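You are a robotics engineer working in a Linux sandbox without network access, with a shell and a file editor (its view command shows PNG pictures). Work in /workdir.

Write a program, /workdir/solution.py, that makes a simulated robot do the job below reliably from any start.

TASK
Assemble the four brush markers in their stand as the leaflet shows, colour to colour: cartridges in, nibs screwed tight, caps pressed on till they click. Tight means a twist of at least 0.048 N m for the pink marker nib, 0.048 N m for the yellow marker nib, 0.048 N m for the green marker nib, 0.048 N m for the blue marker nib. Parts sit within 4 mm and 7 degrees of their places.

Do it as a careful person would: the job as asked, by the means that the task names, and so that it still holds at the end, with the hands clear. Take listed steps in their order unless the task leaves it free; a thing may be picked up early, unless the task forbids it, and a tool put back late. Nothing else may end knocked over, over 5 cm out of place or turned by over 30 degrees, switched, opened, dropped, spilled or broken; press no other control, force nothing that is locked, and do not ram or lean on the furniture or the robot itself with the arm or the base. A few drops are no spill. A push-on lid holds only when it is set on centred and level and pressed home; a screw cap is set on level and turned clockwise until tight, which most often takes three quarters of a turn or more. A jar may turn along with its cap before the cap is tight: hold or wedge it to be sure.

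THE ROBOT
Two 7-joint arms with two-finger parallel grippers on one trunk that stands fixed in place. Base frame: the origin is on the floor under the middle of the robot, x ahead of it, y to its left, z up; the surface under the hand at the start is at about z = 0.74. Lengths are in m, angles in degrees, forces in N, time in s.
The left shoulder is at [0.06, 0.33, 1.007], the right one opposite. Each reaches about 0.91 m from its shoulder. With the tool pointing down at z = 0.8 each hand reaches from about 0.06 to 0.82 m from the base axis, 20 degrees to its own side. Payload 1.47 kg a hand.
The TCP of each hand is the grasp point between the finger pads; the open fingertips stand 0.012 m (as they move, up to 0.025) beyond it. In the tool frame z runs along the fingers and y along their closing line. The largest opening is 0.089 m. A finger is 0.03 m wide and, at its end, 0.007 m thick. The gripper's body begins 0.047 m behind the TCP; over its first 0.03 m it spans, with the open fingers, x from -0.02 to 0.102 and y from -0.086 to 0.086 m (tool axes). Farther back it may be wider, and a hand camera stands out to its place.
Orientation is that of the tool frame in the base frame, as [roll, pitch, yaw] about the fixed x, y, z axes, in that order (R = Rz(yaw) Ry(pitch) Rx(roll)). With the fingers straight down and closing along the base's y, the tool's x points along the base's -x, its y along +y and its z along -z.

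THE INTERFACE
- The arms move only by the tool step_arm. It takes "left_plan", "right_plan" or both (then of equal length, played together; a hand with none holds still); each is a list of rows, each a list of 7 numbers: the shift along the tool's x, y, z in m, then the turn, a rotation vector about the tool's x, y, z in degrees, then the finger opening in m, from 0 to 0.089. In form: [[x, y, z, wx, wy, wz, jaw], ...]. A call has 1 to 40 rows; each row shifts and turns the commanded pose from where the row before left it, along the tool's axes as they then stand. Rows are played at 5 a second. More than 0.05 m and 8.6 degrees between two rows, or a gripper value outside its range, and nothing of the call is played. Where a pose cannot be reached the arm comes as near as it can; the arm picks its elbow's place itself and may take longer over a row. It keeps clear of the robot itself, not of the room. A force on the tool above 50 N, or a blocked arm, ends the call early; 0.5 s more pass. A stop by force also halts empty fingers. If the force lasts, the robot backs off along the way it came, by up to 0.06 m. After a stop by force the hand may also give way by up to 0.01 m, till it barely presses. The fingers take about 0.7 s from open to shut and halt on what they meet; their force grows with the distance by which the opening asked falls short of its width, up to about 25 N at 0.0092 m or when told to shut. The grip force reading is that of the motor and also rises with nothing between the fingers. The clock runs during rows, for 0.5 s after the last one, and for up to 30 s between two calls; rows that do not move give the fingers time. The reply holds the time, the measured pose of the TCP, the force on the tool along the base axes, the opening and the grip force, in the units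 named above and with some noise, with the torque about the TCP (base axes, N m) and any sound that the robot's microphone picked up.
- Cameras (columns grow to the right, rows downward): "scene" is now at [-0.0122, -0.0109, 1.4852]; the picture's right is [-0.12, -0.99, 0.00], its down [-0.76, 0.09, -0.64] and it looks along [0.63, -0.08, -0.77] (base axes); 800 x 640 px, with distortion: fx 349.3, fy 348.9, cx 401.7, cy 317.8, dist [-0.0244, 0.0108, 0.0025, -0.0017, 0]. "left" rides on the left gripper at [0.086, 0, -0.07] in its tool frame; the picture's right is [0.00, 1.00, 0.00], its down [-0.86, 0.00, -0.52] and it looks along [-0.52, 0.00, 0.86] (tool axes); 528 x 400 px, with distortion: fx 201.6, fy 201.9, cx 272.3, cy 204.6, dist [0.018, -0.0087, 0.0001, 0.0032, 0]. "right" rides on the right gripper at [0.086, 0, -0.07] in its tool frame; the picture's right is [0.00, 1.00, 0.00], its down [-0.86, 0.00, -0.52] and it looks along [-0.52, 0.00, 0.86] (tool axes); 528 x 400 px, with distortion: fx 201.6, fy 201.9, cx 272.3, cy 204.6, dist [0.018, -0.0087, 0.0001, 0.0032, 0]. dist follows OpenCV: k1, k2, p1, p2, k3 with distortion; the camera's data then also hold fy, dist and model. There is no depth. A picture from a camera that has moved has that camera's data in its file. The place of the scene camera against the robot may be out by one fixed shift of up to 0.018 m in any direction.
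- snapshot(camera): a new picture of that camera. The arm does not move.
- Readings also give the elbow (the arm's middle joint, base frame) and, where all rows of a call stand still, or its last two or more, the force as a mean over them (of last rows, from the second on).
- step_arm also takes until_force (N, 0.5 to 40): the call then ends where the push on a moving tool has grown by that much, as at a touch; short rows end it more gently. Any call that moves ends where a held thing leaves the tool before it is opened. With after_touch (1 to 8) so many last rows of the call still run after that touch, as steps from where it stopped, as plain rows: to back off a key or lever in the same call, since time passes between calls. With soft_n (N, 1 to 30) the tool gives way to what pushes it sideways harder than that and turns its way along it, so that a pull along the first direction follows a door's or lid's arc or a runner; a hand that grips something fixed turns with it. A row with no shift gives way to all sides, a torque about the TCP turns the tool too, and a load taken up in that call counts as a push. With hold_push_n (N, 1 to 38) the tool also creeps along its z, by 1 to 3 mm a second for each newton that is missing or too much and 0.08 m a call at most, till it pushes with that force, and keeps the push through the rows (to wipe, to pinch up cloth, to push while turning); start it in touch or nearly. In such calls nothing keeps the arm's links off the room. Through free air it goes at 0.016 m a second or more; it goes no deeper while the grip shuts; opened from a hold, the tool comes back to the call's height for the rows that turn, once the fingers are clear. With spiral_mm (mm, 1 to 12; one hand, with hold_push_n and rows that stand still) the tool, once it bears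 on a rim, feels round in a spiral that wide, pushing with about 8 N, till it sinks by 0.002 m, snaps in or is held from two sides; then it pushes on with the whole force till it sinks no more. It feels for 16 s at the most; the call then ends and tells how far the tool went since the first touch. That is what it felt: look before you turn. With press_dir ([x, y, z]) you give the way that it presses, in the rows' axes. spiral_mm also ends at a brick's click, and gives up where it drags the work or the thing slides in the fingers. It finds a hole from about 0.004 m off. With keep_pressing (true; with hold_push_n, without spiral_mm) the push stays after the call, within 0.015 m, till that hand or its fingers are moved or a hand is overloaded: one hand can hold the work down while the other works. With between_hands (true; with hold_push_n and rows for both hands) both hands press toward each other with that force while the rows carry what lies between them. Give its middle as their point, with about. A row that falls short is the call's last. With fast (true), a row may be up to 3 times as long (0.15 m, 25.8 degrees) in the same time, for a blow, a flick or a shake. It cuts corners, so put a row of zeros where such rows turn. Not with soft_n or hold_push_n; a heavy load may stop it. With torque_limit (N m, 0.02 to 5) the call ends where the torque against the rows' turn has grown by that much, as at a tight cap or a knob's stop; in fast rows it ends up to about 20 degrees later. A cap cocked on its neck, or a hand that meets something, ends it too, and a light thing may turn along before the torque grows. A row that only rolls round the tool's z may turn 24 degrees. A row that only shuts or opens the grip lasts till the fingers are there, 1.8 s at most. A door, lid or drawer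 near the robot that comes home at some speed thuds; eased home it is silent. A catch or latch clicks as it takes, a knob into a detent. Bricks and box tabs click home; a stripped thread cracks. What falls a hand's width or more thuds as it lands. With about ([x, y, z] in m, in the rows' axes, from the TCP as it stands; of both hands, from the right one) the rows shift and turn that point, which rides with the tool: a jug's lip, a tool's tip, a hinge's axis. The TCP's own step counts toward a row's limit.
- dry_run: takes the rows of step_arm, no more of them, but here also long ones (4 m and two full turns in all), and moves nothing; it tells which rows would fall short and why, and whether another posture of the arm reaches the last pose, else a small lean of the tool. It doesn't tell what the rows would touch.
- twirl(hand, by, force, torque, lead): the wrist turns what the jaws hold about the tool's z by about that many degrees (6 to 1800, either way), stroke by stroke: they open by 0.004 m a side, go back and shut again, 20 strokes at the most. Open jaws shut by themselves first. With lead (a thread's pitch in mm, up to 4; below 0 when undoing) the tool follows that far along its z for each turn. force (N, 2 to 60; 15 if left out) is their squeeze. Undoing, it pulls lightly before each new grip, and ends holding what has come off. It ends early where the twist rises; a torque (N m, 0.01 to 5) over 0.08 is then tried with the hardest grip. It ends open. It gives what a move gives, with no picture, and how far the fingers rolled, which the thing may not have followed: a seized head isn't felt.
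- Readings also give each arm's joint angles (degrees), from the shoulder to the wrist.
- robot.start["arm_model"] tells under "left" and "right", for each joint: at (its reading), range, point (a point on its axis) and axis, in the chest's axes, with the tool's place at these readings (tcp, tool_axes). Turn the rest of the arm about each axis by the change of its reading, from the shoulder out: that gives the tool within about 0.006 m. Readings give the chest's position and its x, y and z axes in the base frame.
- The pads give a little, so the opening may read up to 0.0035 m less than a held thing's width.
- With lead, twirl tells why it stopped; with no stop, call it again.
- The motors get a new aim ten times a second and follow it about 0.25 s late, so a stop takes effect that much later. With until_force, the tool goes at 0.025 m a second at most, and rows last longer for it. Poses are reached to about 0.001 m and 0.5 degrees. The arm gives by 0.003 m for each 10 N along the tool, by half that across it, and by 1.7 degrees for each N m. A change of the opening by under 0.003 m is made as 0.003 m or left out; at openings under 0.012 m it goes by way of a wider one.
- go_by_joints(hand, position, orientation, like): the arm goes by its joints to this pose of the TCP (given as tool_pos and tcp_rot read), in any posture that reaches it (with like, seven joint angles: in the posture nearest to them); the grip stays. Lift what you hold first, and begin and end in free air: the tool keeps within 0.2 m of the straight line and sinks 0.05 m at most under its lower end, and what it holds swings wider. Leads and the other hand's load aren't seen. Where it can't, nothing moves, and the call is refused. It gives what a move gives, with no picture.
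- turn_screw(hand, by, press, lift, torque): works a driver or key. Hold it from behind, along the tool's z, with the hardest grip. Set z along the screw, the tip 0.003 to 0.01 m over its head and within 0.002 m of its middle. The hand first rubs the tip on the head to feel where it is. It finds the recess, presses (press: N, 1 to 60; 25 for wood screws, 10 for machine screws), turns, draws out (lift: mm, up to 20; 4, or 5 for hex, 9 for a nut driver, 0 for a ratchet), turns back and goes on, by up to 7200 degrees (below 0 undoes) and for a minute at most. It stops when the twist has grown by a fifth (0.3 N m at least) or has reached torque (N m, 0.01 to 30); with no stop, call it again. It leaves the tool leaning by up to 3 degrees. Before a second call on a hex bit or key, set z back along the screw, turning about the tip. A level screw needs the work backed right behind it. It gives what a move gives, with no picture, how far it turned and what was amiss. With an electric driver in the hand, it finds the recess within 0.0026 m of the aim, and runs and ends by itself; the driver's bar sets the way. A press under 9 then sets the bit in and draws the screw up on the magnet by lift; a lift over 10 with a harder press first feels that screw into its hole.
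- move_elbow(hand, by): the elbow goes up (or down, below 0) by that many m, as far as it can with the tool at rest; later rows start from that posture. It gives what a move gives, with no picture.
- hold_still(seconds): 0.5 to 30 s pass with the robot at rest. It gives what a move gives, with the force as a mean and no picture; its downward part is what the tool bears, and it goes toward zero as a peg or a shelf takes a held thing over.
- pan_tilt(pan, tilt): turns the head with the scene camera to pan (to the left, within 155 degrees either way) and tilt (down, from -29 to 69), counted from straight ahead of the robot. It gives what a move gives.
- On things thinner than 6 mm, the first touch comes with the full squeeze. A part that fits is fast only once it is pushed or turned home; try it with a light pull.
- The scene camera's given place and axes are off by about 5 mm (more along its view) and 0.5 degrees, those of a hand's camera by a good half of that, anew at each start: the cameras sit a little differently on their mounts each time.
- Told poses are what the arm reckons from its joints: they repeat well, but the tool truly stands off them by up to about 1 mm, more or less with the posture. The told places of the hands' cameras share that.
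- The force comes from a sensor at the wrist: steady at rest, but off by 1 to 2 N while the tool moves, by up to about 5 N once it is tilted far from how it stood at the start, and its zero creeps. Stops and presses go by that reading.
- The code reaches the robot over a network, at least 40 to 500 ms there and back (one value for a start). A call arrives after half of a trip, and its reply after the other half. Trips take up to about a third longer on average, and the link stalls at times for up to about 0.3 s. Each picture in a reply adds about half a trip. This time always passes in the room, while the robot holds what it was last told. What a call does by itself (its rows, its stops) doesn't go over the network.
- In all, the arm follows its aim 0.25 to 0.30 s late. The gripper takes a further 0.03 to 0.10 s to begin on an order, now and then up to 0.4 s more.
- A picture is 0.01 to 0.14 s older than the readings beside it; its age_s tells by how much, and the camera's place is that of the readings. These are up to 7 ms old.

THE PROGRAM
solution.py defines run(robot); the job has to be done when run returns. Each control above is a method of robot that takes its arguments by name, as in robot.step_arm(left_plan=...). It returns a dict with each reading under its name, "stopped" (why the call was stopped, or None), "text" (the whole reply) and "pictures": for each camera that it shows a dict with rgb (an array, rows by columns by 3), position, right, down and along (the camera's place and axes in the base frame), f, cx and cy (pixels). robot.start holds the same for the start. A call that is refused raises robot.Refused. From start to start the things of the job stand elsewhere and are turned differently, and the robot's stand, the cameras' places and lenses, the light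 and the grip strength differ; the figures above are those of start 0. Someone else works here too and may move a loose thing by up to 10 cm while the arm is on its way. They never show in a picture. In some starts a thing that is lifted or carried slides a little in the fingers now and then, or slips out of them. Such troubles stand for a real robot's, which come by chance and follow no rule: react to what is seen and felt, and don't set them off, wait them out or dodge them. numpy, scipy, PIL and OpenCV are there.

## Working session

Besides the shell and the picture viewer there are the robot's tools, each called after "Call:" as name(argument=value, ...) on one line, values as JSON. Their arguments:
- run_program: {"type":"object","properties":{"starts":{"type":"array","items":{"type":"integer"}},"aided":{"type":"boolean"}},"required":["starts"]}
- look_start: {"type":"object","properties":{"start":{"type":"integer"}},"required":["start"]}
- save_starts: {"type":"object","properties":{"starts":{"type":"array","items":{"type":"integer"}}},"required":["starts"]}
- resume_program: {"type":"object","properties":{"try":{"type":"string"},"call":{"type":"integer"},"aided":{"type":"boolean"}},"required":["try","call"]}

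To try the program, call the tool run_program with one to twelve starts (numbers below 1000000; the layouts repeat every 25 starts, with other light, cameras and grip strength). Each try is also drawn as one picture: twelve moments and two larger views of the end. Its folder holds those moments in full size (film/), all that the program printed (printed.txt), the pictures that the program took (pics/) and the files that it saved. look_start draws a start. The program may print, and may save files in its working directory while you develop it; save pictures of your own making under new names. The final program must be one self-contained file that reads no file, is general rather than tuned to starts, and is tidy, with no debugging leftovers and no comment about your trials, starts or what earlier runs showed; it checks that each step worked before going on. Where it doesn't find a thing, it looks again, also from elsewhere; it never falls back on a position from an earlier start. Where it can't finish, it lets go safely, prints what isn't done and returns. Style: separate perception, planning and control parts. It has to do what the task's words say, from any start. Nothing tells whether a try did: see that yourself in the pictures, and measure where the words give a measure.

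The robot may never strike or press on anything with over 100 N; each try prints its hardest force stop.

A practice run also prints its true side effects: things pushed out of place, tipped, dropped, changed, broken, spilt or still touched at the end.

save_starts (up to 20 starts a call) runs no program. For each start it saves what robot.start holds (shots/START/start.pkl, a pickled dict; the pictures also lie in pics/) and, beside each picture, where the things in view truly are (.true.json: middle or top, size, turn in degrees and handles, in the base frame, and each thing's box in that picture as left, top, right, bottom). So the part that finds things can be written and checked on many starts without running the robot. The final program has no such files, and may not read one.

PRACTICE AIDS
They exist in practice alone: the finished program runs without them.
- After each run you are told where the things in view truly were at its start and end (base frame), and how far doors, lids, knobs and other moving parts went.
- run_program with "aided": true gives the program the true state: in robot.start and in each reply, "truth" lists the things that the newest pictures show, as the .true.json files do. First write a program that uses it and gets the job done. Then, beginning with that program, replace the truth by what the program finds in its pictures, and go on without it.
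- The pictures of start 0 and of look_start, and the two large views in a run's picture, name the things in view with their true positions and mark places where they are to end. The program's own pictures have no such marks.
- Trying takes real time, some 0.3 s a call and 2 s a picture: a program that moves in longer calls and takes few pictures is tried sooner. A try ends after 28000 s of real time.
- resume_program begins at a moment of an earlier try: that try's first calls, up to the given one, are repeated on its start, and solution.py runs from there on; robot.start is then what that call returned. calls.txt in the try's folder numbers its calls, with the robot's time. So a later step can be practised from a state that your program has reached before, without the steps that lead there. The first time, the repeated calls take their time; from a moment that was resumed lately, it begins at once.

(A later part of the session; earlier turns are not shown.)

```bash
cd /workdir && wc -l src/*.py dev/rec.py && cat src/10_model.py
```

```text
   372 src/10_model.py
   654 src/20_perception.py
   421 src/30_planning.py
   172 src/40_control.py
   384 src/50_job.py
    75 dev/rec.py
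  2078 total
"""Assemble four brush markers in their stand: barrels, cartridges, nibs, caps.

The file has four parts: the shapes of the things and of the hand, perception,
planning and control. Lengths are in metres and angles in degrees; a pose is a
4 x 4 matrix in the base frame.
"""
import collections
import functools
import itertools
from dataclasses import dataclass, field, replace

import cv2
import numpy as np
from scipy import ndimage
from scipy.spatial.transform import Rotation

# =============================================================================
# Geometry and shapes
# =============================================================================

MM = 0.001
UP = np.array([0.0, 0.0, 1.0])
HANDS = ("left", "right")
COLOURS = ("pink", "yellow", "green", "blue")

TABLE_Z = 0.74
STAND_SIZE = np.array([260, 96, 38]) * MM
STAND_TOP = TABLE_Z + STAND_SIZE[2]
HOLE_DEPTH = 26 * MM
HOLE_FLOOR = STAND_TOP - HOLE_DEPTH
HOLE_RADIUS = 10.25 * MM
HOLES = np.array([(x, 8, 0) for x in (-96, -32, 32, 96)]) * MM
LABELS = HOLES - np.array([0, 40.5, 0]) * MM
BOARD_SIZE = np.array([300, 260]) * MM
SOCKET_BOARD_TOP, STUD_BOARD_TOP = TABLE_Z + 20 * MM, TABLE_Z + 9 * MM
STUDS = np.array([(x, y, 0) for x in (-60, 55) for y in (-90, -30, 30, 90)]) * MM
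STUD_RADIUS, STUD_HEIGHT = 5.5 * MM, 7 * MM
LEAFLET_WIDTH, LEAFLET_SLANT, LEAFLET_LEAN = 0.42, 0.31, 23.0


class Setback(Exception):
    """A step did not work out; the job may try it again."""


def unit(v):
    v = np.asarray(v, float)
    return v / np.linalg.norm(v, axis=-1, keepdims=True)


def dot(a, b):
    return np.sum(a * b, axis=-1)


def heading(azimuth):
    a = np.radians(azimuth)
    return np.stack([np.cos(a), np.sin(a), np.zeros_like(a)], axis=-1)


def azimuth_of(v):
    return np.degrees(np.arctan2(v[..., 1], v[..., 0]))


def angle_between(a, b):
    return np.degrees(np.arccos(np.clip(dot(unit(a), unit(b)), -1, 1)))


def turn(vector):
    """Rotation matrix of a rotation vector."""
    return Rotation.from_rotvec(vector, degrees=True).as_matrix()


def frame(z, x):
    """Axes with the given z, and with x as near to the given one as can be."""
    z, x = np.broadcast_arrays(unit(z), np.asarray(x, float))
    x = unit(x - z * dot(x, z)[..., None])
    return np.stack([x, np.cross(z, x), z], axis=-1)


def leaning(azimuth, tilt):
    """Tool axes with the fingers tilted from straight down toward an azimuth, camera uppermost."""
    out, t = heading(azimuth), np.radians(tilt)[..., None]
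    return frame(out * np.sin(t) - UP * np.cos(t), out * np.cos(t) + UP * np.sin(t))


def make_pose(position, axes=np.eye(3)):
    position, axes = np.asarray(position, float), np.asarray(axes, float)
    pose = np.zeros(np.broadcast_shapes(position.shape[:-1], axes.shape[:-2]) + (4, 4))
    pose[..., :3, :3], pose[..., :3, 3], pose[..., 3, 3] = axes, position, 1
    return pose


def shifted(pose, vector):
    return make_pose(pose[..., :3, 3] + vector, pose[..., :3, :3])


def transform(pose, points):
    """Points (n, 3) given in the frame of one pose or of many, in the outer frame."""
    return points @ np.swapaxes(pose[..., :3, :3], -1, -2) + pose[..., None, :3, 3]


class Box:
    def __init__(self, pose, size):
        self.pose, self.half = pose, np.asarray(size, float) / 2
        self.centre, self.bound = pose[:3, 3], np.linalg.norm(self.half)

    @classmethod
    def between(cls, low, high):
        low, high = np.asarray(low, float), np.asarray(high, float)
        return cls(make_pose((low + high) / 2), np.abs(high - low))

    def placed(self, pose):
        return Box(pose @ self.pose, 2 * self.half)

    def distance(self, points):
        out = np.abs((points - self.centre) @ self.pose[:3, :3]) - self.half
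        return np.linalg.norm(np.maximum(out, 0), axis=-1) + np.minimum(out.max(axis=-1), 0)

    def skin(self, spacing):
        """Points on the faces, no farther apart than the spacing."""
        ticks = [np.linspace(-1, 1, int(np.ceil(2 * h / spacing)) + 1) for h in self.half]
        grid = np.array(list(itertools.product(*ticks)))
        return transform(self.pose, grid[np.abs(grid).max(axis=1) == 1] * self.half)


class Rod:
    def __init__(self, start, end, radius):
        self.centre, self.axis = (start + end) / 2, unit(end - start)
        self.half, self.radius = np.linalg.norm(end - start) / 2, radius
        self.bound = np.hypot(self.half, radius)

    def distance(self, points):
        v = points - self.centre
        along = v @ self.axis
        across = np.sqrt(np.maximum(dot(v, v) - along ** 2, 0)) - self.radius
        along = np.abs(along) - self.half
        outside = np.hypot(np.maximum(along, 0), np.maximum(across, 0))
        return outside + np.minimum(np.maximum(along, across), 0)


class Ball:
    def __init__(self, centre, radius):
        self.centre, self.bound = centre, radius

    def distance(self, points):
        return np.linalg.norm(points - self.centre, axis=-1) - self.bound


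@dataclass(frozen=True, eq=False)
class Kind:
    """A solid of revolution. Stations count along its axis from its foot, the end that goes in first."""
    name: str
    sections: np.ndarray    # rows of (first station, last station, first radius, last radius)
    bands: np.ndarray       # rows of the stations between which it is not of its own colour

    @property
    def length(self):
        return self.sections[-1, 1]

    @property
    def radius(self):
        return self.sections[0, 2]

    @property
    def shank(self):
        """The length of its first section, by which the fingers take it."""
        return self.sections[0, 1]

    def radius_at(self, stations):
        return np.interp(stations, self.sections[:, :2].ravel(), self.sections[:, 2:].ravel())

    def is_coloured(self, stations, margin=0.0):
        stations = np.asarray(stations)[..., None]
        return np.all((stations < self.bands[:, 0] - margin) | (stations > self.bands[:, 1] + margin), axis=-1)

    def topped(self, upper, station):
        """What shows of it with another part's foot at a station: a thin part goes into it, a wide one over it."""
        cut = station if upper.radius >= self.radius else self.length
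        sections = [(s0, min(s1, cut), r0, r1) for s0, s1, r0, r1 in self.sections if s0 < cut]
        sections += [(max(s0 + station, cut), s1 + station, r0, r1) for s0, s1, r0, r1 in upper.sections]
        return Kind("marker", np.array(sections), np.vstack([self.bands[self.bands[:, 0] < cut], upper.bands + station]))


def define_kind(name, sections, band):
    return Kind(name, np.array(sections) * MM, np.array([band]) * MM)


BARREL = define_kind("barrel", [(0, 75, 9.75, 9.75), (75, 83, 7.5, 7.5)], band=(53, 73))
CARTRIDGE = define_kind("cartridge", [(0, 62, 5.25, 5.25)], band=(54, 60.5))
NIB = define_kind("nib", [(0, 26, 9.75, 9.75), (26, 34, 6.75, 6.75), (34, 41, 6.75, 3.5),
                          (41, 47, 3.3, 3.2), (47, 59, 3.2, 0.5)], band=(40.5, 44.5))
CAP = define_kind("cap", [(0, 43, 9.9, 9.25)], band=(2.5, 6))
KINDS = (BARREL, CARTRIDGE, NIB, CAP)


@dataclass(frozen=True, eq=False)
class Step:
    """A step of the leaflet. Heights count from the floor of the stand's hole to the foot of the part."""
    name: str
    kind: Kind              # the part that it adds or works on
    shape: Kind             # the marker after the step
    mouth: float = 0.0      # above this the part can touch nothing
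    narrows: float = 0.0    # from here down it has to be centred
    end: float = 0.0        # here the fingers let it go


def define_steps():
    filled = BARREL.topped(CARTRIDGE, 36 * MM)
    tight = filled.topped(NIB, 76 * MM)
    return (Step("barrel in the stand", BARREL, BARREL, 26 * MM, 26 * MM, 0.0),
            Step("cartridge in", CARTRIDGE, filled, 83 * MM, 83 * MM, 52 * MM),
            Step("nib set on", NIB, filled.topped(NIB, 81.5 * MM), 98 * MM, 86 * MM, 81.5 * MM),
            Step("nib screwed tight", NIB, tight, end=76 * MM),
            Step("cap pressed on", CAP, tight.topped(CAP, 102 * MM), 135 * MM, 110 * MM, 102 * MM))


STEPS = SET_BARREL, SET_CARTRIDGE, SET_NIB, TIGHTEN, SET_CAP = define_steps()


@dataclass(frozen=True, eq=False)
class Part:
    kind: Kind
    colour: str
    foot: np.ndarray
    axis: np.ndarray

    def __str__(self):
        return f"{self.colour} {self.kind.name}"

    def at(self, stations):
        return self.foot + np.multiply.outer(stations, self.axis)

    @property
    def middle(self):
        return self.at(self.kind.length / 2)

    @property
    def tilt(self):
        return angle_between(self.axis, UP)

    @property
    def lowest(self):
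        sink = self.kind.sections[:, 2:].ravel() * np.sqrt(max(0.0, 1 - self.axis[2] ** 2))
        return (self.at(self.kind.sections[:, :2].ravel())[:, 2] - sink).min()

    @property
    def is_lying(self):
        return 45 < self.tilt < 135

    def moved(self, vector):
        return replace(self, foot=self.foot + vector)

    def placed(self, pose):
        return replace(self, foot=pose[:3, :3] @ self.foot + pose[:3, 3], axis=pose[:3, :3] @ self.axis)

    def solids(self):
        return [Rod(self.at(s0), self.at(s1), max(r0, r1)) for s0, s1, r0, r1 in self.kind.sections]


@dataclass(eq=False)
class Stand:
    """The stand. Its x runs along the row of holes and its y from the labels to the holes."""
    pose: np.ndarray    # of the middle of its top face
    order: tuple        # the colours of the labels along x

    def hole(self, colour):
        return transform(self.pose, HOLES)[self.order.index(colour)]

    def solid(self):
        return slab(STAND_SIZE).placed(self.pose)


@dataclass(eq=False)
class Board:
    """A board on which parts are laid out: a thick one with sockets or a thin one with studs."""
    pose: np.ndarray    # of the middle of its top face
    studded: bool

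    @property
    def size(self):
        return np.array([*BOARD_SIZE, self.pose[2, 3] - TABLE_Z])

    def solid(self):
        return slab(self.size).placed(self.pose)

    def studs(self):
        feet = transform(self.pose, STUDS) if self.studded else []
        return [Rod(foot, foot + STUD_HEIGHT * UP, STUD_RADIUS) for foot in feet]


def slab(size):
    """A box that hangs under the origin."""
    return Box(make_pose(-UP * size[2] / 2), size)


@dataclass(eq=False)
class Spot:
    """A patch of a part's colour that has not been made out yet."""
    colour: str
    place: np.ndarray
    solid: object


@dataclass(eq=False)
class World:
    """What is known of the table."""
    stand: Stand = None
    leaflet: Box = None
    boards: list = field(default_factory=list)
    loose: dict = field(default_factory=dict)       # parts by (kind, colour)
    spots: list = field(default_factory=list)
    progress: dict = field(default_factory=lambda: dict.fromkeys(COLOURS, 0))   # steps done for each colour

    def marker(self, colour, steps=None):
        """The marker as it would stand upright in its hole after so many steps."""
        steps = self.progress[colour] if steps is None else steps
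        return Part(STEPS[steps - 1].shape, colour, self.stand.hole(colour) - UP * HOLE_DEPTH, UP)

    def markers(self):
        return [self.marker(colour) for colour in COLOURS if self.progress[colour]]

    def loose_kinds(self, colour):
        built_in = {step.kind for step in STEPS[:self.progress[colour]]}
        return [kind for kind in KINDS if kind not in built_in]

    def ground(self):
        """What parts may lie on. Until the stand is found, all that may be on the table counts as ground."""
        top = TABLE_Z if self.stand else TABLE_Z + 0.12
        table = Box.between([0.2, -1.2, TABLE_Z - 0.1], [1.5, 1.2, top])
        return [table] + [thing.solid() for thing in (self.stand, *self.boards) if thing]

    def level_at(self, points):
        """The height of the highest ground under any of the points."""
        low = np.atleast_2d(points) * [1, 1, 0] + UP * (TABLE_Z - MM / 10)
        return max([TABLE_Z] + [box.centre[2] + box.half[2] for box in self.ground() if box.distance(low).min() < MM])

    def things(self):
        """The solids of all that stands or lies on the ground."""
        solids = [solid for part in (*self.loose.values(), *self.markers()) for solid in part.solids()]
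        solids += [spot.solid for spot in self.spots] + [stud for board in self.boards for stud in board.studs()]
        return solids + ([self.leaflet] if self.leaflet else [])


# The hand, in the tool frame.
JAW_OPEN = 0.089
PAD_HALF_WIDTH = 15.2 * MM
PAD_LENGTH = 39 * MM
CAMERA_POSE = make_pose([0.086, 0, -0.07], frame([-0.517, 0, 0.856], [0, 1, 0]))


def fingertip(jaw):
    """How far the fingertips stand beyond the TCP; they swing on 55 mm links."""
    return (55 * np.sqrt(1 - (jaw / 0.110 - 0.149) ** 2) - 30.8) * MM


def finger_boxes(jaw):
    """Per finger: its tip, its pad and the linkage behind, which widens in steps."""
    tip = fingertip(jaw) / MM
    steps = [(15.2, 0, 7, tip, tip - 19), (15.2, 0, 8.5, tip - 19, tip - 39), (17, 2, 26, tip - 39, tip - 50),
             (18, 4, 36, tip - 50, tip - 58), (19, 4, 44, tip - 58, -95)]
    return [[Box.between(np.array([-x, side * (jaw / MM / 2 + y0), z0]) * MM,
                         np.array([x, side * (jaw / MM / 2 + y1), z1]) * MM) for side in (-1, 1)]
            for x, y0, y1, z0, z1 in steps]


PALM = Box.between(np.array([-22, -52, -47]) * MM, np.array([34, 52, -100]) * MM)
MOTOR = Box.between(np.array([-39, -52, -100]) * MM, np.array([39, 52, -150]) * MM)
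CAMERA_BODY = Box.between(np.array([72, -14, -62]) * MM, np.array([103, 14, -95]) * MM)
CAMERA_STALK = Box.between(np.array([34, -8, -85]) * MM, np.array([80, 8, -120]) * MM)


def hand_boxes(jaw):
    return [box for pair in finger_boxes(jaw) for box in pair] + [PALM, MOTOR, CAMERA_BODY, CAMERA_STALK]
```

```bash
cd /workdir && cat src/50_job.py
```

```text
# =============================================================================
# The job
# =============================================================================

TRIES = 6                   # for each step of each marker
TIGHT = 0.10                # N m, well over what the task asks and well under what strips a thread
THREAD_PITCH = 2 * MM
THREAD_TURN = 1070          # from a nib that is set on to one that is tight
CLEAR_HEIGHT = 0.93         # of a TCP that is above all on the table
SEARCH_RING = np.vstack([circle(1.3 * MM, count=6), circle(2.6 * MM, count=10)])


class Job:
    def __init__(self, robot):
        self.rig = Rig(robot)
        self.arms = [Arm(self.rig, hand) for hand in HANDS]
        self.world = World()
        self.scene_shift = np.zeros(3)      # what the head's camera is out by
        self.failed_picks = []
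        self.turned = dict.fromkeys(COLOURS, 0.0)

    # --- Getting about

    def other(self, arm):
        return self.arms[1 - self.arms.index(arm)]

    def planner(self, arm):
        other = self.other(arm)
        return Planner(arm.chain, arm.posture, self.world, other.chain.solids(other.posture, other.width), self.failed_picks)

    def travel(self, arm, reach):
        route = reach and self.planner(arm).route(reach.above, arm.width, arm.load)
        if not route:
            raise Setback(f"no free way for the {arm.hand} arm")
        for posture in route:
            arm.go_to_posture(posture)

    def park(self, arm):
        if not arm.parked:
            self.travel(arm, self.planner(arm).park(np.sign(arm.chain.shoulder[1])))
            arm.parked = True

    def arms_for(self, place):
        """The arms, first the one nearer to a place, each with the other one out of its way."""
        for arm in sorted(self.arms, key=lambda arm: np.linalg.norm(place - arm.chain.shoulder) + 0.05 * arm.parked):
            self.park(self.other(arm))
            yield arm

    # --- Looking

    def take_pictures(self, arm, reach):
        if arm.jaw < JAW_OPEN:
            arm.set_jaw(JAW_OPEN)
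        self.travel(arm, reach)
        first = arm.picture()
        arm.move_to(shifted(reach.pose, reach.pose[:3, 1] * BASELINE))
        return [first, arm.picture()]

    def look(self, place, distance, slant, azimuth=None):
        """Two views of a place by whichever hand gets there."""
        for arm in self.arms_for(place):
            reach = self.planner(arm).look(place, distance, slant, azimuth)
            if reach:
                return [arm.view(*picture) for picture in self.take_pictures(arm, reach)]
        raise Setback("no hand can look there")

    def calibrate(self, arm):
        """Find how a hand's camera sits and what the light is like, while it looks at the stand."""
        self.park(self.other(arm))
        for slant in (5, 20, 35):
            pictures = self.take_pictures(arm, self.planner(arm).look(self.world.stand.pose[:3, 3], 0.2, slant))
            arm.gains = white_balance(pictures[0][0])
            arm.mount = find_camera_mount([picture for picture, _ in pictures], arm.width)
            if arm.mount is not None:
                stand = measure_stand([arm.view(*picture) for picture in pictures], self.world.stand)
                if stand:
                    return stand
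        arm.mount = None
        raise Setback(f"the {arm.hand} hand's camera does not show the fingers and the stand")

    def survey(self, pan=0):
        """Take in the whole table with the head's camera, with both arms out of the way."""
        for arm in self.arms:
            self.park(arm)
        self.rig.call("pan_tilt", pan=pan, tilt=50)
        picture = self.rig.picture("scene")
        seen = self.note_scene(picture)
        new_arms = [arm for arm in self.arms[::-1] if arm.mount is None]
        if new_arms:
            place = np.mean([self.calibrate(arm).pose[:3, 3] for arm in new_arms], axis=0)
            self.scene_shift += (place - seen.pose[:3, 3]) * [1, 1, 0]
            self.note_scene(picture)

    def note_scene(self, picture):
        world = self.world
        view = View(picture, shifted(camera_pose(picture), self.scene_shift), white_balance(picture))
        stand = find_stand(view)
        if stand is None:
            raise Setback("the stand is not in sight")
        world.stand, world.leaflet, world.boards = stand, find_leaflet(view) or world.leaflet, find_boards(view)
        world.loose, world.spots = {}, find_spots(view, world)
        return stand

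    def inspect(self):
        """Look at the stand from the front, and take back the steps that are not seen to be done."""
        world = self.world
        views = self.look(world.stand.pose[:3, 3] + UP * 0.055, 0.2, 50, azimuth_of(world.stand.pose[:3, 1]))
        for colour in COLOURS:
            seen, done = steps_seen(views, world, colour), world.progress[colour]
            if seen != done:
                print(f"The {colour} marker looks {seen} steps done, not {done}.")
                world.progress[colour] = seen

    def look_for(self, kind, colour, place, standing):
        """The part, seen from close by and from a good side, if it is near the place."""
        for _ in range(3):
            target = place * [1, 1, 0] + UP * (self.world.level_at(place) + (40 * MM if standing else 10 * MM))
            views = self.look(target, *((0.21, 38) if standing else (0.18, 5)))
            part = next((p for p in note_parts(views, place, self.world) if p.kind is kind and p.colour == colour), None)
            if part is None or (np.linalg.norm((part.middle - place)[:2]) < 40 * MM and (standing or part.is_lying)):
                break
            place, standing = part.middle, not part.is_lying
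        return part

    def likely_places(self, kind, colour):
        """Where to look for a part: as last seen, then at the patches of its colour. With each, whether it may stand."""
        world = self.world
        known = world.loose.get((kind, colour))
        spots = [(s.place, abs(world.level_at(s.place) - SOCKET_BOARD_TOP) < MM) for s in world.spots if s.colour == colour]
        spots.sort(key=lambda spot: spot[1] != (kind in (BARREL, CARTRIDGE)))
        return ([(known.middle, not known.is_lying)] if known else []) + spots

    def locate(self, kind, colour):
        visited = []
        for place, standing in self.likely_places(kind, colour):
            if all(np.linalg.norm((place - other)[:2]) > 40 * MM for other in visited):
                visited.append(place)
                part = self.look_for(kind, colour, place, standing)
                if part:
                    return part
        raise Setback(f"the {colour} {kind.name} was not found")

    # --- Handling parts

    def come_round(self, arm, reach, part, sunk):
        """Bring the open fingers round a part, after a last look at it from just above."""
        arm.set_jaw(reach.jaw)
        self.travel(arm, reach)
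        top = part.at(np.array([0, part.kind.length]))[:, 2].max() + part.kind.radius * part.is_lying
        hover = shifted(reach.pose, UP * min(reach.rise, top + 30 * MM - reach.pose[2, 3]))
        if arm.sink(hover):
            raise Setback(f"the fingers met something above the {part}")
        seen = measure_again(arm.view(*arm.picture()), part, sunk)
        if seen is None:
            raise Setback(f"the {part} is no longer where it was")
        pose = holding(reach.load, seen, reach.pose[:3, 1])
        if arm.sink(pose, stops=[hover[2, 3] - pose[2, 3] - 6 * MM, 8 * MM]):
            if arm.pose[2, 3] - pose[2, 3] > 2 * MM:
                raise Setback(f"the fingers met something beside the {part}")
            arm.rise_to(arm.pose[2, 3] + MM)
        return seen

    def pick(self, arm, reach, part):
        self.failed_picks.append(reach.pose)
        part = self.come_round(arm, reach, part, sunk_length(part.kind, part.axis))
        arm.grip(part.kind.radius)
        arm.load = reach.load
        del self.world.loose[part.kind, part.colour]
        arm.rise_to(arm.pose[2, 3] + 20 * MM, speed=0.04)
        arm.rise_to(reach.pose[2, 3] + reach.rise)
        arm.check_load([arm.picture()])
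        self.failed_picks.pop()

    def lay_down(self, arm):
        reach = self.planner(arm).laying(arm.load)
        self.travel(arm, reach)
        arm.sink(shifted(reach.pose, -3 * MM * UP), stops=[20 * MM])
        part = arm.load.placed(arm.pose)
        arm.let_go()
        self.world.loose[part.kind, part.colour] = part
        arm.rise_to(reach.pose[2, 3] + reach.rise)

    def make_handy(self, part):
        """Lay a part that can't be taken to its place, or else one that is in its way, somewhere better."""
        points = part.at(np.linspace(0, part.kind.length, 7))[None]
        near = [(clearance(other.solids(), points)[0], other) for other in self.world.loose.values() if other is not part]
        for moved in [part] + [other for gap, other in sorted(near, key=lambda pair: pair[0]) if gap < 30 * MM]:
            for arm in self.arms_for(moved.middle):
                reach = self.planner(arm).clearing(moved)
                if reach:
                    self.pick(arm, reach, moved)
                    return self.lay_down(arm)
        raise Setback(f"there is no way to take the {part}")

    def fetch(self, step, colour):
        """Take the part for a step so that it can be put in its place; gives the arm that has it."""
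        for _ in range(4):
            part = self.locate(step.kind, colour)
            for arm in self.arms_for(part.middle):
                reach = self.planner(arm).fetching(part, step)
                if reach:
                    self.pick(arm, reach, part)
                    return arm
            self.make_handy(part)
        raise Setback(f"there is no way to bring the {colour} {step.kind.name} to its place")

    # --- The steps

    def take_aim(self, arm, step):
        """Carry the load over its place and look at that from both sides; gives the reach and the point to aim at."""
        reach = self.planner(arm).placing(arm.load, step)
        self.travel(arm, reach)
        above, pictures = shifted(reach.pose, UP * reach.rise), []
        for pose in lookouts(above):
            arm.move_to(pose)
            pictures.append(arm.picture())
        arm.check_load(pictures)
        aim = measure_aim([arm.view(*picture) for picture in pictures], self.world, step, arm.load.colour)
        if aim is None:
            raise Setback(f"the place for the {arm.load} is not as expected")
        return reach, aim

    def put_in(self, arm, step):
        """Lower the load into its place; where it stops on a rim, feel round for the opening."""
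        reach, aim = self.take_aim(arm, step)

        def pose_at(height, offset=0.0):
            foot = aim * [1, 1, 0] + UP * (HOLE_FLOOR + height) + offset
            return holding(arm.load, replace(arm.load, foot=foot, axis=UP), reach.pose[:3, 1])

        def foot_height():
            return arm.load.placed(arm.pose).foot[2] - HOLE_FLOOR

        arm.move_to(pose_at(step.end + reach.rise))
        arm.sink(pose_at(step.mouth + 8 * MM))
        arm.check_load([arm.picture()])
        deepest = step.end - (0.0 if step is SET_CARTRIDGE else 4 * MM)
        stops = sorted({step.mouth + 2 * MM, step.narrows + 5 * MM, step.narrows + 2 * MM}, reverse=True)
        for offset in (np.zeros(3), *SEARCH_RING):
            arm.sink(pose_at(deepest, offset), [height - deepest for height in stops], force=4.0)
            if foot_height() < step.end + 3.5 * MM:
                return reach
            stops = [foot_height() + 2.5 * MM, foot_height() + 1.5 * MM]
            arm.move_to(pose_at(stops[0], offset))
        raise Setback(f"the {arm.load} does not go in")

    def press_home(self, arm):
        for force in (10, 16, 22):
            arm.move_to(shifted(arm.pose, -10 * MM * UP), speed=0.004, until_force=force)
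            if self.rig.heard_click():
                return True
        return False

    def add_part(self, step, colour):
        arm = self.fetch(step, colour)
        reach = self.put_in(arm, step)
        home = step is not SET_CAP or self.rig.heard_click() or self.press_home(arm)
        arm.let_go()
        arm.rise_to(reach.pose[2, 3] + reach.rise)
        if not home:
            raise Setback(f"the {colour} cap did not click")

    def tighten(self, colour):
        """One hand holds the barrel while the other screws the nib on, stroke by stroke."""
        marker = self.world.marker(colour)
        nib = Part(NIB, colour, marker.at(SET_NIB.end), UP)
        turner = min(self.arms, key=lambda arm: np.linalg.norm(nib.foot - arm.chain.shoulder))
        holder = self.other(turner)
        self.park(turner)
        hold = self.planner(holder).steadying(marker)
        if hold is None:
            raise Setback(f"there is no way to hold the {marker}")
        self.come_round(holder, hold, marker, HOLE_DEPTH)
        holder.grip(BARREL.radius)
        reach = self.planner(turner).screwing(nib)
        if reach is None:
            raise Setback(f"there is no way to turn the {nib}")
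        self.screw(turner, reach, nib)
        turner.rise_to(reach.pose[2, 3] + reach.rise)
        holder.let_go()
        self.park(turner)
        holder.rise_to(hold.pose[2, 3] + hold.rise)

    def screw(self, arm, reach, nib):
        def arc(first, last, per_row, rise=0.0):
            angles = np.linspace(first, last, int(np.ceil(abs(last - first) / per_row)) + 1)[1:]
            return np.array([shifted(turned_about(pose, nib.foot, angle), UP * rise) for angle in angles])

        pose, stroke, colour = reach.pose, reach.stroke, nib.colour
        arm.set_jaw(reach.jaw)
        self.travel(arm, reach)
        arm.follow(arc(0, -stroke, 20, reach.rise), fast=True)
        pictures = [arm.picture()]
        arm.follow(arc(-stroke, stroke, 20, reach.rise), fast=True)
        pictures.append(arm.picture())
        sighting = measure_part([arm.view(*p) for p in pictures], nib, [4, 4, 2, 0.2, 0.2, 1], reaches=(8, 5, 3, 2, 2))
        if sighting.quality < 0.55:
            raise Setback(f"the {nib} is not on its barrel")
        nib = nib.moved((sighting.part.at(NIB.shank / 2) - nib.at(NIB.shank / 2)) * [1, 1, 0])
        pose = holding(reach.load, nib, pose[:3, 1])
        if arm.sink(turned_about(pose, nib.foot, stroke), stops=[30 * MM, 8 * MM]):
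            raise Setback(f"the fingers met something beside the {nib}")
        for _ in range(int(1.8 * THREAD_TURN / (2 * stroke)) + 1):
            sunk = min(self.turned[colour], THREAD_TURN) / 360 * THREAD_PITCH
            arm.rest()
            slack = arm.twist(nib.foot)
            arm.set_jaw(0.0)
            if abs(arm.width - 2 * NIB.radius) > 3 * MM:
                raise Setback(f"the fingers do not hold the {nib}")
            poses = arc(stroke, -stroke, 8 if self.turned[colour] + 2 * stroke < 0.8 * THREAD_TURN else 4, -sunk)
            poses = shifted(poses, np.outer(np.linspace(0, 2 * stroke / 360, len(poses)), -UP * THREAD_PITCH))
            arm.follow(poses, torque_limit=0.06)
            for _ in range(5):
                arm.rest()
                twist = arm.twist(nib.foot) - slack
                if not 0.04 < twist < TIGHT:
                    break
                arm.follow([turned_about(arm.pose, nib.foot, -3)])
            angle = (azimuth_of(arm.pose[:3, 1]) - azimuth_of(pose[:3, 1]) + 180) % 360 - 180
            self.turned[colour] += stroke - angle
            arm.set_jaw(reach.jaw)
            if twist >= TIGHT:
                return
            arm.follow(arc(angle, stroke, 20, -sunk - (stroke - angle) / 360 * THREAD_PITCH), fast=True)
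        raise Setback(f"the {nib} does not get tight")

    # --- The whole

    def withdraw(self):
        """Get both hands up and empty: a part that one of them carries is laid down."""
        for arm in sorted(self.arms, key=lambda arm: -arm.pose[2, 3]):
            if arm.jaw == 0 and not arm.load:
                arm.let_go()
            arm.rise_to(CLEAR_HEIGHT)
        for arm in self.arms:
            if arm.load:
                self.lay_down(arm)

    def next_task(self, failures):
        """The earliest step that is still to do, for the marker at which it has failed least; or None."""
        tasks = [(STEPS[done], colour) for colour, done in self.world.progress.items() if done < len(STEPS)]
        tasks = [task for task in tasks if failures[task] < TRIES]
        return min(tasks, key=lambda task: (STEPS.index(task[0]), failures[task]), default=None)

    def do(self):
        failures, unsure, mishaps = collections.Counter(), True, 0
        while mishaps < TRIES and (task := self.next_task(failures)):
            step, colour = task
            try:
                if unsure:
                    mishaps += 1
                    self.withdraw()
                    self.survey()
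                    if any(failures.values()):
                        self.inspect()
                    unsure, mishaps = False, 0
                    continue
                failures[task] += 1
                self.tighten(colour) if step is TIGHTEN else self.add_part(step, colour)
                self.world.progress[colour] += 1
                following = self.next_task(failures)
                if not following or following[0] is not step:
                    self.inspect()
            except Setback as setback:
                print(f"Setback at '{step.name}', {colour}: {setback}.")
                unsure = True

    def wind_up(self):
        """Leave the hands empty and clear, and tell what is not done."""
        for move in (self.withdraw, *(functools.partial(self.park, arm) for arm in self.arms)):
            try:
                move()
            except Setback as setback:
                print(f"While clearing the hands: {setback}.")
        left = [f"{colour}: {step.name}" for colour, done in self.world.progress.items() for step in STEPS[done:]]
        print("Not done: " + "; ".join(left) if left else "All four markers are assembled.")


def run(robot):
    job = Job(robot)
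    try:
        job.do()
    finally:
        job.wind_up()
```

```bash
cd /workdir && cat src/40_control.py && cat dev/rec.py
```

```text
# =============================================================================
# Control
# =============================================================================

TOUCH = 3.0                 # newtons that count as having met something
SIDE_STIFFNESS = 6700.0     # newtons per metre by which the arm gives across the tool


class Rig:
    """The robot with its latest readings."""

    def __init__(self, robot):
        self.robot, self.readings = robot, robot.start

    def call(self, control, **arguments):
        try:
            self.readings = getattr(self.robot, control)(**arguments)
        except self.robot.Refused as refusal:
            raise Setback(f"{control} was refused: {refusal}") from refusal
        return self.readings

    def picture(self, camera):
        return self.robot.snapshot(camera=camera)["pictures"][camera]

    def heard_click(self):
        sounds = self.readings["text"].partition("heard")[2]
        return "snap" in sounds or "click" in sounds


class Arm:
    """Moves of one arm and its hand, and the pictures of its camera."""

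    def __init__(self, rig, hand):
        self.rig, self.hand = rig, hand
        self.chain = Chain(rig.robot.start, hand)
        self.jaw = JAW_OPEN
        self.load = None    # the loose part in the fingers, in the tool frame
        self.parked = False
        self.mount = self.gains = None

    def reading(self, name):
        return np.array(self.rig.readings[f"{self.hand}_{name}"])

    @property
    def pose(self):
        axes = Rotation.from_euler("xyz", self.reading("tcp_rot"), degrees=True).as_matrix()
        return make_pose(self.reading("tool_pos"), axes)

    @property
    def posture(self):
        return self.reading("joint angles")

    @property
    def width(self):
        return float(self.reading("width"))

    def twist(self, point):
        """The torque on the hand about the upright line through a point."""
        return (self.reading("ft_torque") + np.cross(self.pose[:3, 3] - point, self.reading("ft_force")))[2]

    # --- Moves

    def checked(self, reply, may_stop):
        """Whether a move was stopped. A lost load, or a stop that wasn't asked for, is a setback."""
        if self.load and self.width < self.load.kind.radius:
            lost, self.load = self.load, None
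            raise Setback(f"the {lost} slipped out of the fingers")
        if reply["stopped"] and not may_stop:
            raise Setback(f"the {self.hand} arm was stopped: {reply['stopped']}")
        return bool(reply["stopped"])

    def follow(self, poses, rest=0, **options):
        """Go through poses, one a row, and rest for some rows; tells whether a limit in the options ended it."""
        steps = np.linalg.inv([self.pose, *poses][:-1]) @ poses if len(poses) else []
        rows = [[*step[:3, 3], *Rotation.from_matrix(step[:3, :3]).as_rotvec(degrees=True)] for step in steps]
        plan = [[float(x) for x in (*row, self.jaw)] for row in rows + [[0] * 6] * rest]
        for first in range(0, len(plan), 40):
            reply = self.rig.call("step_arm", **{f"{self.hand}_plan": plan[first:first + 40]}, **options)
            if self.checked(reply, "until_force" in options or "torque_limit" in options):
                return True
        return False

    def move_to(self, pose, speed=0.15, rest=0, **options):
        """Go straight to a pose. What the last move fell short by is made up for."""
        now = self.pose
        shift = pose[:3, 3] - now[:3, 3]
        rotation = Rotation.from_matrix(pose[:3, :3] @ now[:3, :3].T).as_rotvec(degrees=True)
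        count = int(max(np.linalg.norm(shift) / (speed / 5), np.linalg.norm(rotation) / 7)) + 1
        shares = np.arange(1, count + 1)[:, None] / count
        return self.follow(make_pose(now[:3, 3] + shares * shift, turn(shares * rotation) @ now[:3, :3]), rest, **options)

    def rest(self):
        self.follow([], rest=2)

    def set_jaw(self, jaw):
        self.jaw = jaw
        self.follow([], rest=1)

    def rise_to(self, height, speed=0.12):
        pose = self.pose
        if pose[2, 3] < height:
            self.move_to(shifted(pose, UP * (height - pose[2, 3])), speed)

    def sink(self, pose, stops=(), force=TOUCH):
        """Come down to a pose, halting at some heights above it to get back on line; tells whether it met something."""
        for height in (*stops, 0.0):
            goal = shifted(pose, UP * height)
            if goal[2, 3] < self.pose[2, 3] + MM and self.move_to(goal, speed=0.025, until_force=force):
                stopped_at = self.pose[2, 3]
                if self.move_to(goal, speed=0.01, until_force=force) or self.pose[2, 3] > stopped_at:
                    return True
        if np.linalg.norm(self.pose[:3, 3] - pose[:3, 3]) > 4 * MM:
            raise Setback(f"the {self.hand} arm does not reach its aim")
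        return False

    def go_to_posture(self, goal, splits=3):
        """Go straight by the joints, in two halves where the robot will not do it at once."""
        tool = self.chain.forward(goal)[0][0]
        angles = Rotation.from_matrix(tool[:3, :3]).as_euler("xyz", degrees=True)
        self.parked = False
        try:
            reply = self.rig.call("go_by_joints", hand=self.hand, position=tool[:3, 3].tolist(),
                                  orientation=angles.tolist(), like=goal.tolist())
        except Setback:
            if not splits:
                raise
            self.go_to_posture((self.posture + goal) / 2, splits - 1)
            self.go_to_posture(goal, splits - 1)
        else:
            self.checked(reply, may_stop=False)

    # --- The fingers

    def grip(self, radius):
        """Shut the fingers on something round, and give way to it if they came down off its middle."""
        self.rest()
        free = self.reading("ft_force")
        self.set_jaw(0.0)
        for _ in range(3):
            self.rest()
            closing = self.pose[:3, 1]
            push = (self.reading("ft_force") - free) @ closing
            if abs(push) < 1.5:
                break
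            self.move_to(shifted(self.pose, closing * np.clip(push / SIDE_STIFFNESS, -2 * MM, 2 * MM)))
        if abs(self.width - 2 * radius) > 3 * MM:
            raise Setback(f"the fingers shut to {self.width / MM:.0f} mm on a part of {2 * radius / MM:.0f} mm")

    def let_go(self):
        self.load = None
        self.set_jaw(min(JAW_OPEN, self.width + RELEASE_GAP))

    # --- The camera

    def picture(self):
        """A picture taken at rest, with the pose of the tool."""
        self.rest()
        return self.rig.picture(self.hand), self.pose

    def view(self, picture, tool):
        """A picture's view of the room, without the hand and its load."""
        view = hand_view(picture, tool, self.mount, self.gains, self.width)
        if self.load:
            view.clear[part_mask(view, self.load.placed(tool), 3)] = 0
        return view

    def check_load(self, pictures):
        """Measure how the load lies in the fingers."""
        load = measure_load([View(picture, self.mount, self.gains) for picture, _ in pictures], self.load)
        if load is None:
            raise Setback(f"the {self.load} is not seen in the fingers")
        self.load = load

# ---- development hooks ----
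import pickle, time, builtins, traceback
np.set_printoptions(precision=2, suppress=True, linewidth=200)
LOG = open('log.txt', 'w')
def log(*a): builtins.print(*a, file=LOG, flush=True)
def print(*a): log('PRINT', *a); builtins.print(*[str(x)[:110] for x in a])
NSHOT = [0]; TRUTH = {}; TAG = ['']; NCALL = [0]; JOB = []
def _picture(self, camera):
    r = self.robot.snapshot(camera=camera); NCALL[0] += 1
    pic = r['pictures'][camera]
    for t in r.get('truth') or []: TRUTH[t['name']] = t
    j = JOB[0]; arm = [a for a in j.arms if a.hand == camera]
    enc = lambda p: p and (p.kind.name, p.colour, p.foot, p.axis)
    shot = dict(cam=camera, tag=TAG[0], pic={k: v for k, v in pic.items() if k != 'rgb'}, truth=r.get('truth'),
                png=cv2.imencode('.png', pic['rgb'])[1], state={k: v for k, v in self.readings.items() if k not in ('pictures', 'truth', 'arm_model')},
                mount=arm and arm[0].mount, gains=arm and arm[0].gains, load=arm and enc(arm[0].load), progress=dict(j.world.progress),
                stand=j.world.stand and (j.world.stand.pose, j.world.stand.order), loose=[enc(p) for p in j.world.loose.values()],
                boards=[(b.pose, b.studded) for b in j.world.boards], leaflet=j.world.leaflet and (j.world.leaflet.pose, 2 * j.world.leaflet.half))
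    log('   shot', NSHOT[0], camera, TAG[0]); NSHOT[0] += 1
    with open('shots.pkl', 'ab') as f: pickle.dump(shot, f)
    return pic
Rig.picture = _picture
_call = Rig.call
def _logged(self, control, **kw):
    NCALL[0] += 1
    try: r = _call(self, control, **kw)
    except Setback as e:
        log('   REFUSED', control, str(e)[:200]); raise
    h = kw.get('hand') or ('left' if 'left_plan' in kw else 'right')
    extra = [x for x in r['text'].split('\n') if not x.startswith(('left_', 'right_', 'chest', 'head', 'time_s', 'left joints', 'right joints', 'stopped in', 'truth')) and x]
    plan = kw.get(h + '_plan', [])
    st = (r['stopped'] or '').replace('the force on the tool changed by as much as was asked; the commanded pose now lies on th', 'TOUCH;')
    log(f"  #{NCALL[0]} {r['time_s']:6.1f} {control[:2]} {h[0]} n{len(plan)}" + ('f' if 'until_force' in kw else '') + ('t' if 'torque_limit' in kw else ''), np.array(r[h + '_tool_pos']) * 1000, 'q', np.round(r[h + '_joint angles']).astype(int), 'F', r[h + '_ft_force'], 'T', r[h + '_ft_torque'], 'w', r[h + '_width'],
        ('dq %.0f' % np.abs(np.array(kw['like']) - r[h + '_joint angles']).max()) if 'like' in kw else '', st[:45] if 'TOUCH' in st else st[:160], ' '.join(extra)[:160])
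    return r
Rig.call = _logged
def tname(p): return f"{p.colour} {'ink' if p.kind is CARTRIDGE else 'marker'} {p.kind.name}"
def terr(p):
    t = TRUTH.get(tname(p)); return 'err %s' % ((p.middle - t['centre']) / MM).round(1) if t else ''
def show(x):
    if isinstance(x, Part): return f"<{x} {(x.middle / MM).round(1)} tilt {x.tilt:.1f} az {azimuth_of(x.axis):.0f} {terr(x) if x.middle[2] > .5 else ''}>"
    if isinstance(x, Reach): return f"<reach cost {x.cost:.1f} tilt {angle_between(x.pose[:3, 2], -UP):.0f} xaz {azimuth_of(x.pose[:3, 0]):.0f} jaw {x.jaw / MM:.0f} q {x.posture.round().astype(int)} " + (f"th {angle_between(x.load.axis, -UP):.0f} contact {contact_length(x.load) / MM:.0f} foot {(x.load.foot / MM).round()}" if x.load else '') + (f" stroke {x.stroke}" if x.stroke else '') + '>'
    if isinstance(x, Stand): return f"<stand {x.pose[:3, 3] / MM} {azimuth_of(x.pose[:3, 0]):.1f} {TRUTH.get('marker stand', {}).get('centre')}>"
    if isinstance(x, Sighting): return f"{show(x.part)} q {x.quality:.2f} seen {x.seen:.2f} gain {x.gain:.0f}"
    if isinstance(x, (list, tuple)): return '[' + ', '.join(show(y) for y in x) + ']'
    if isinstance(x, np.ndarray): return str((x / MM).round(1)) if x.shape == (3,) else ''
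    if isinstance(x, (Step, Kind)): return x.name
    if isinstance(x, Arm): return x.hand
    return str(x) if isinstance(x, (str, int, float, type(None))) else ''
def traced(owner, name, enter=False):
    f = getattr(owner, name) if owner else globals()[name]
    def g(*a, **k):
        if enter: log('>', name, *[show(x) for x in a if not isinstance(x, Reach)]); TAG[0] = name
        t = time.process_time(); r = f(*a, **k)
        if not enter: log('=', name, show(r), '%.1fs' % (time.process_time() - t))
        return r
    setattr(owner, name, g) if owner else globals().__setitem__(name, g)
for n in ('survey', 'inspect', 'look_for', 'pick', 'lay_down', 'make_handy', 'add_part', 'tighten', 'take_aim', 'screw', 'withdraw', 'calibrate', 'press_home'): traced(Job, n, True)
for n in ('fetching', 'clearing', 'steadying', 'screwing'): traced(Planner, n)
for n in ('measure_stand', 'note_parts', 'measure_again', 'measure_aim', 'steps_seen'): traced(None, n)
_check = Arm.check_load
def _check_load(self, pictures):
    old = self.load; t = time.process_time(); _check(self, pictures); new = self.load
    log('= load d', ((new.foot - old.foot) / MM).round(1), 'turned %.1f' % angle_between(new.axis, old.axis), terr(new.placed(self.pose)), 'tilt %.1f' % new.placed(self.pose).tilt, 'true tilt', TRUTH.get(tname(new), {}).get('tilt'), '%.1fs' % (time.process_time() - t))
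Arm.check_load = _check_load
_init = Job.__init__
def _job(self, robot):
    _init(self, robot); JOB.append(self)
    if 'arm_model' in robot.start: pickle.dump({k: v for k, v in robot.start.items() if k != 'pictures'}, open('start.pkl', 'wb'))
Job.__init__ = _job
_run = run
def run(robot):
    try: _run(robot)
    except Exception: log(traceback.format_exc()); builtins.print(traceback.format_exc()[-400:])
```

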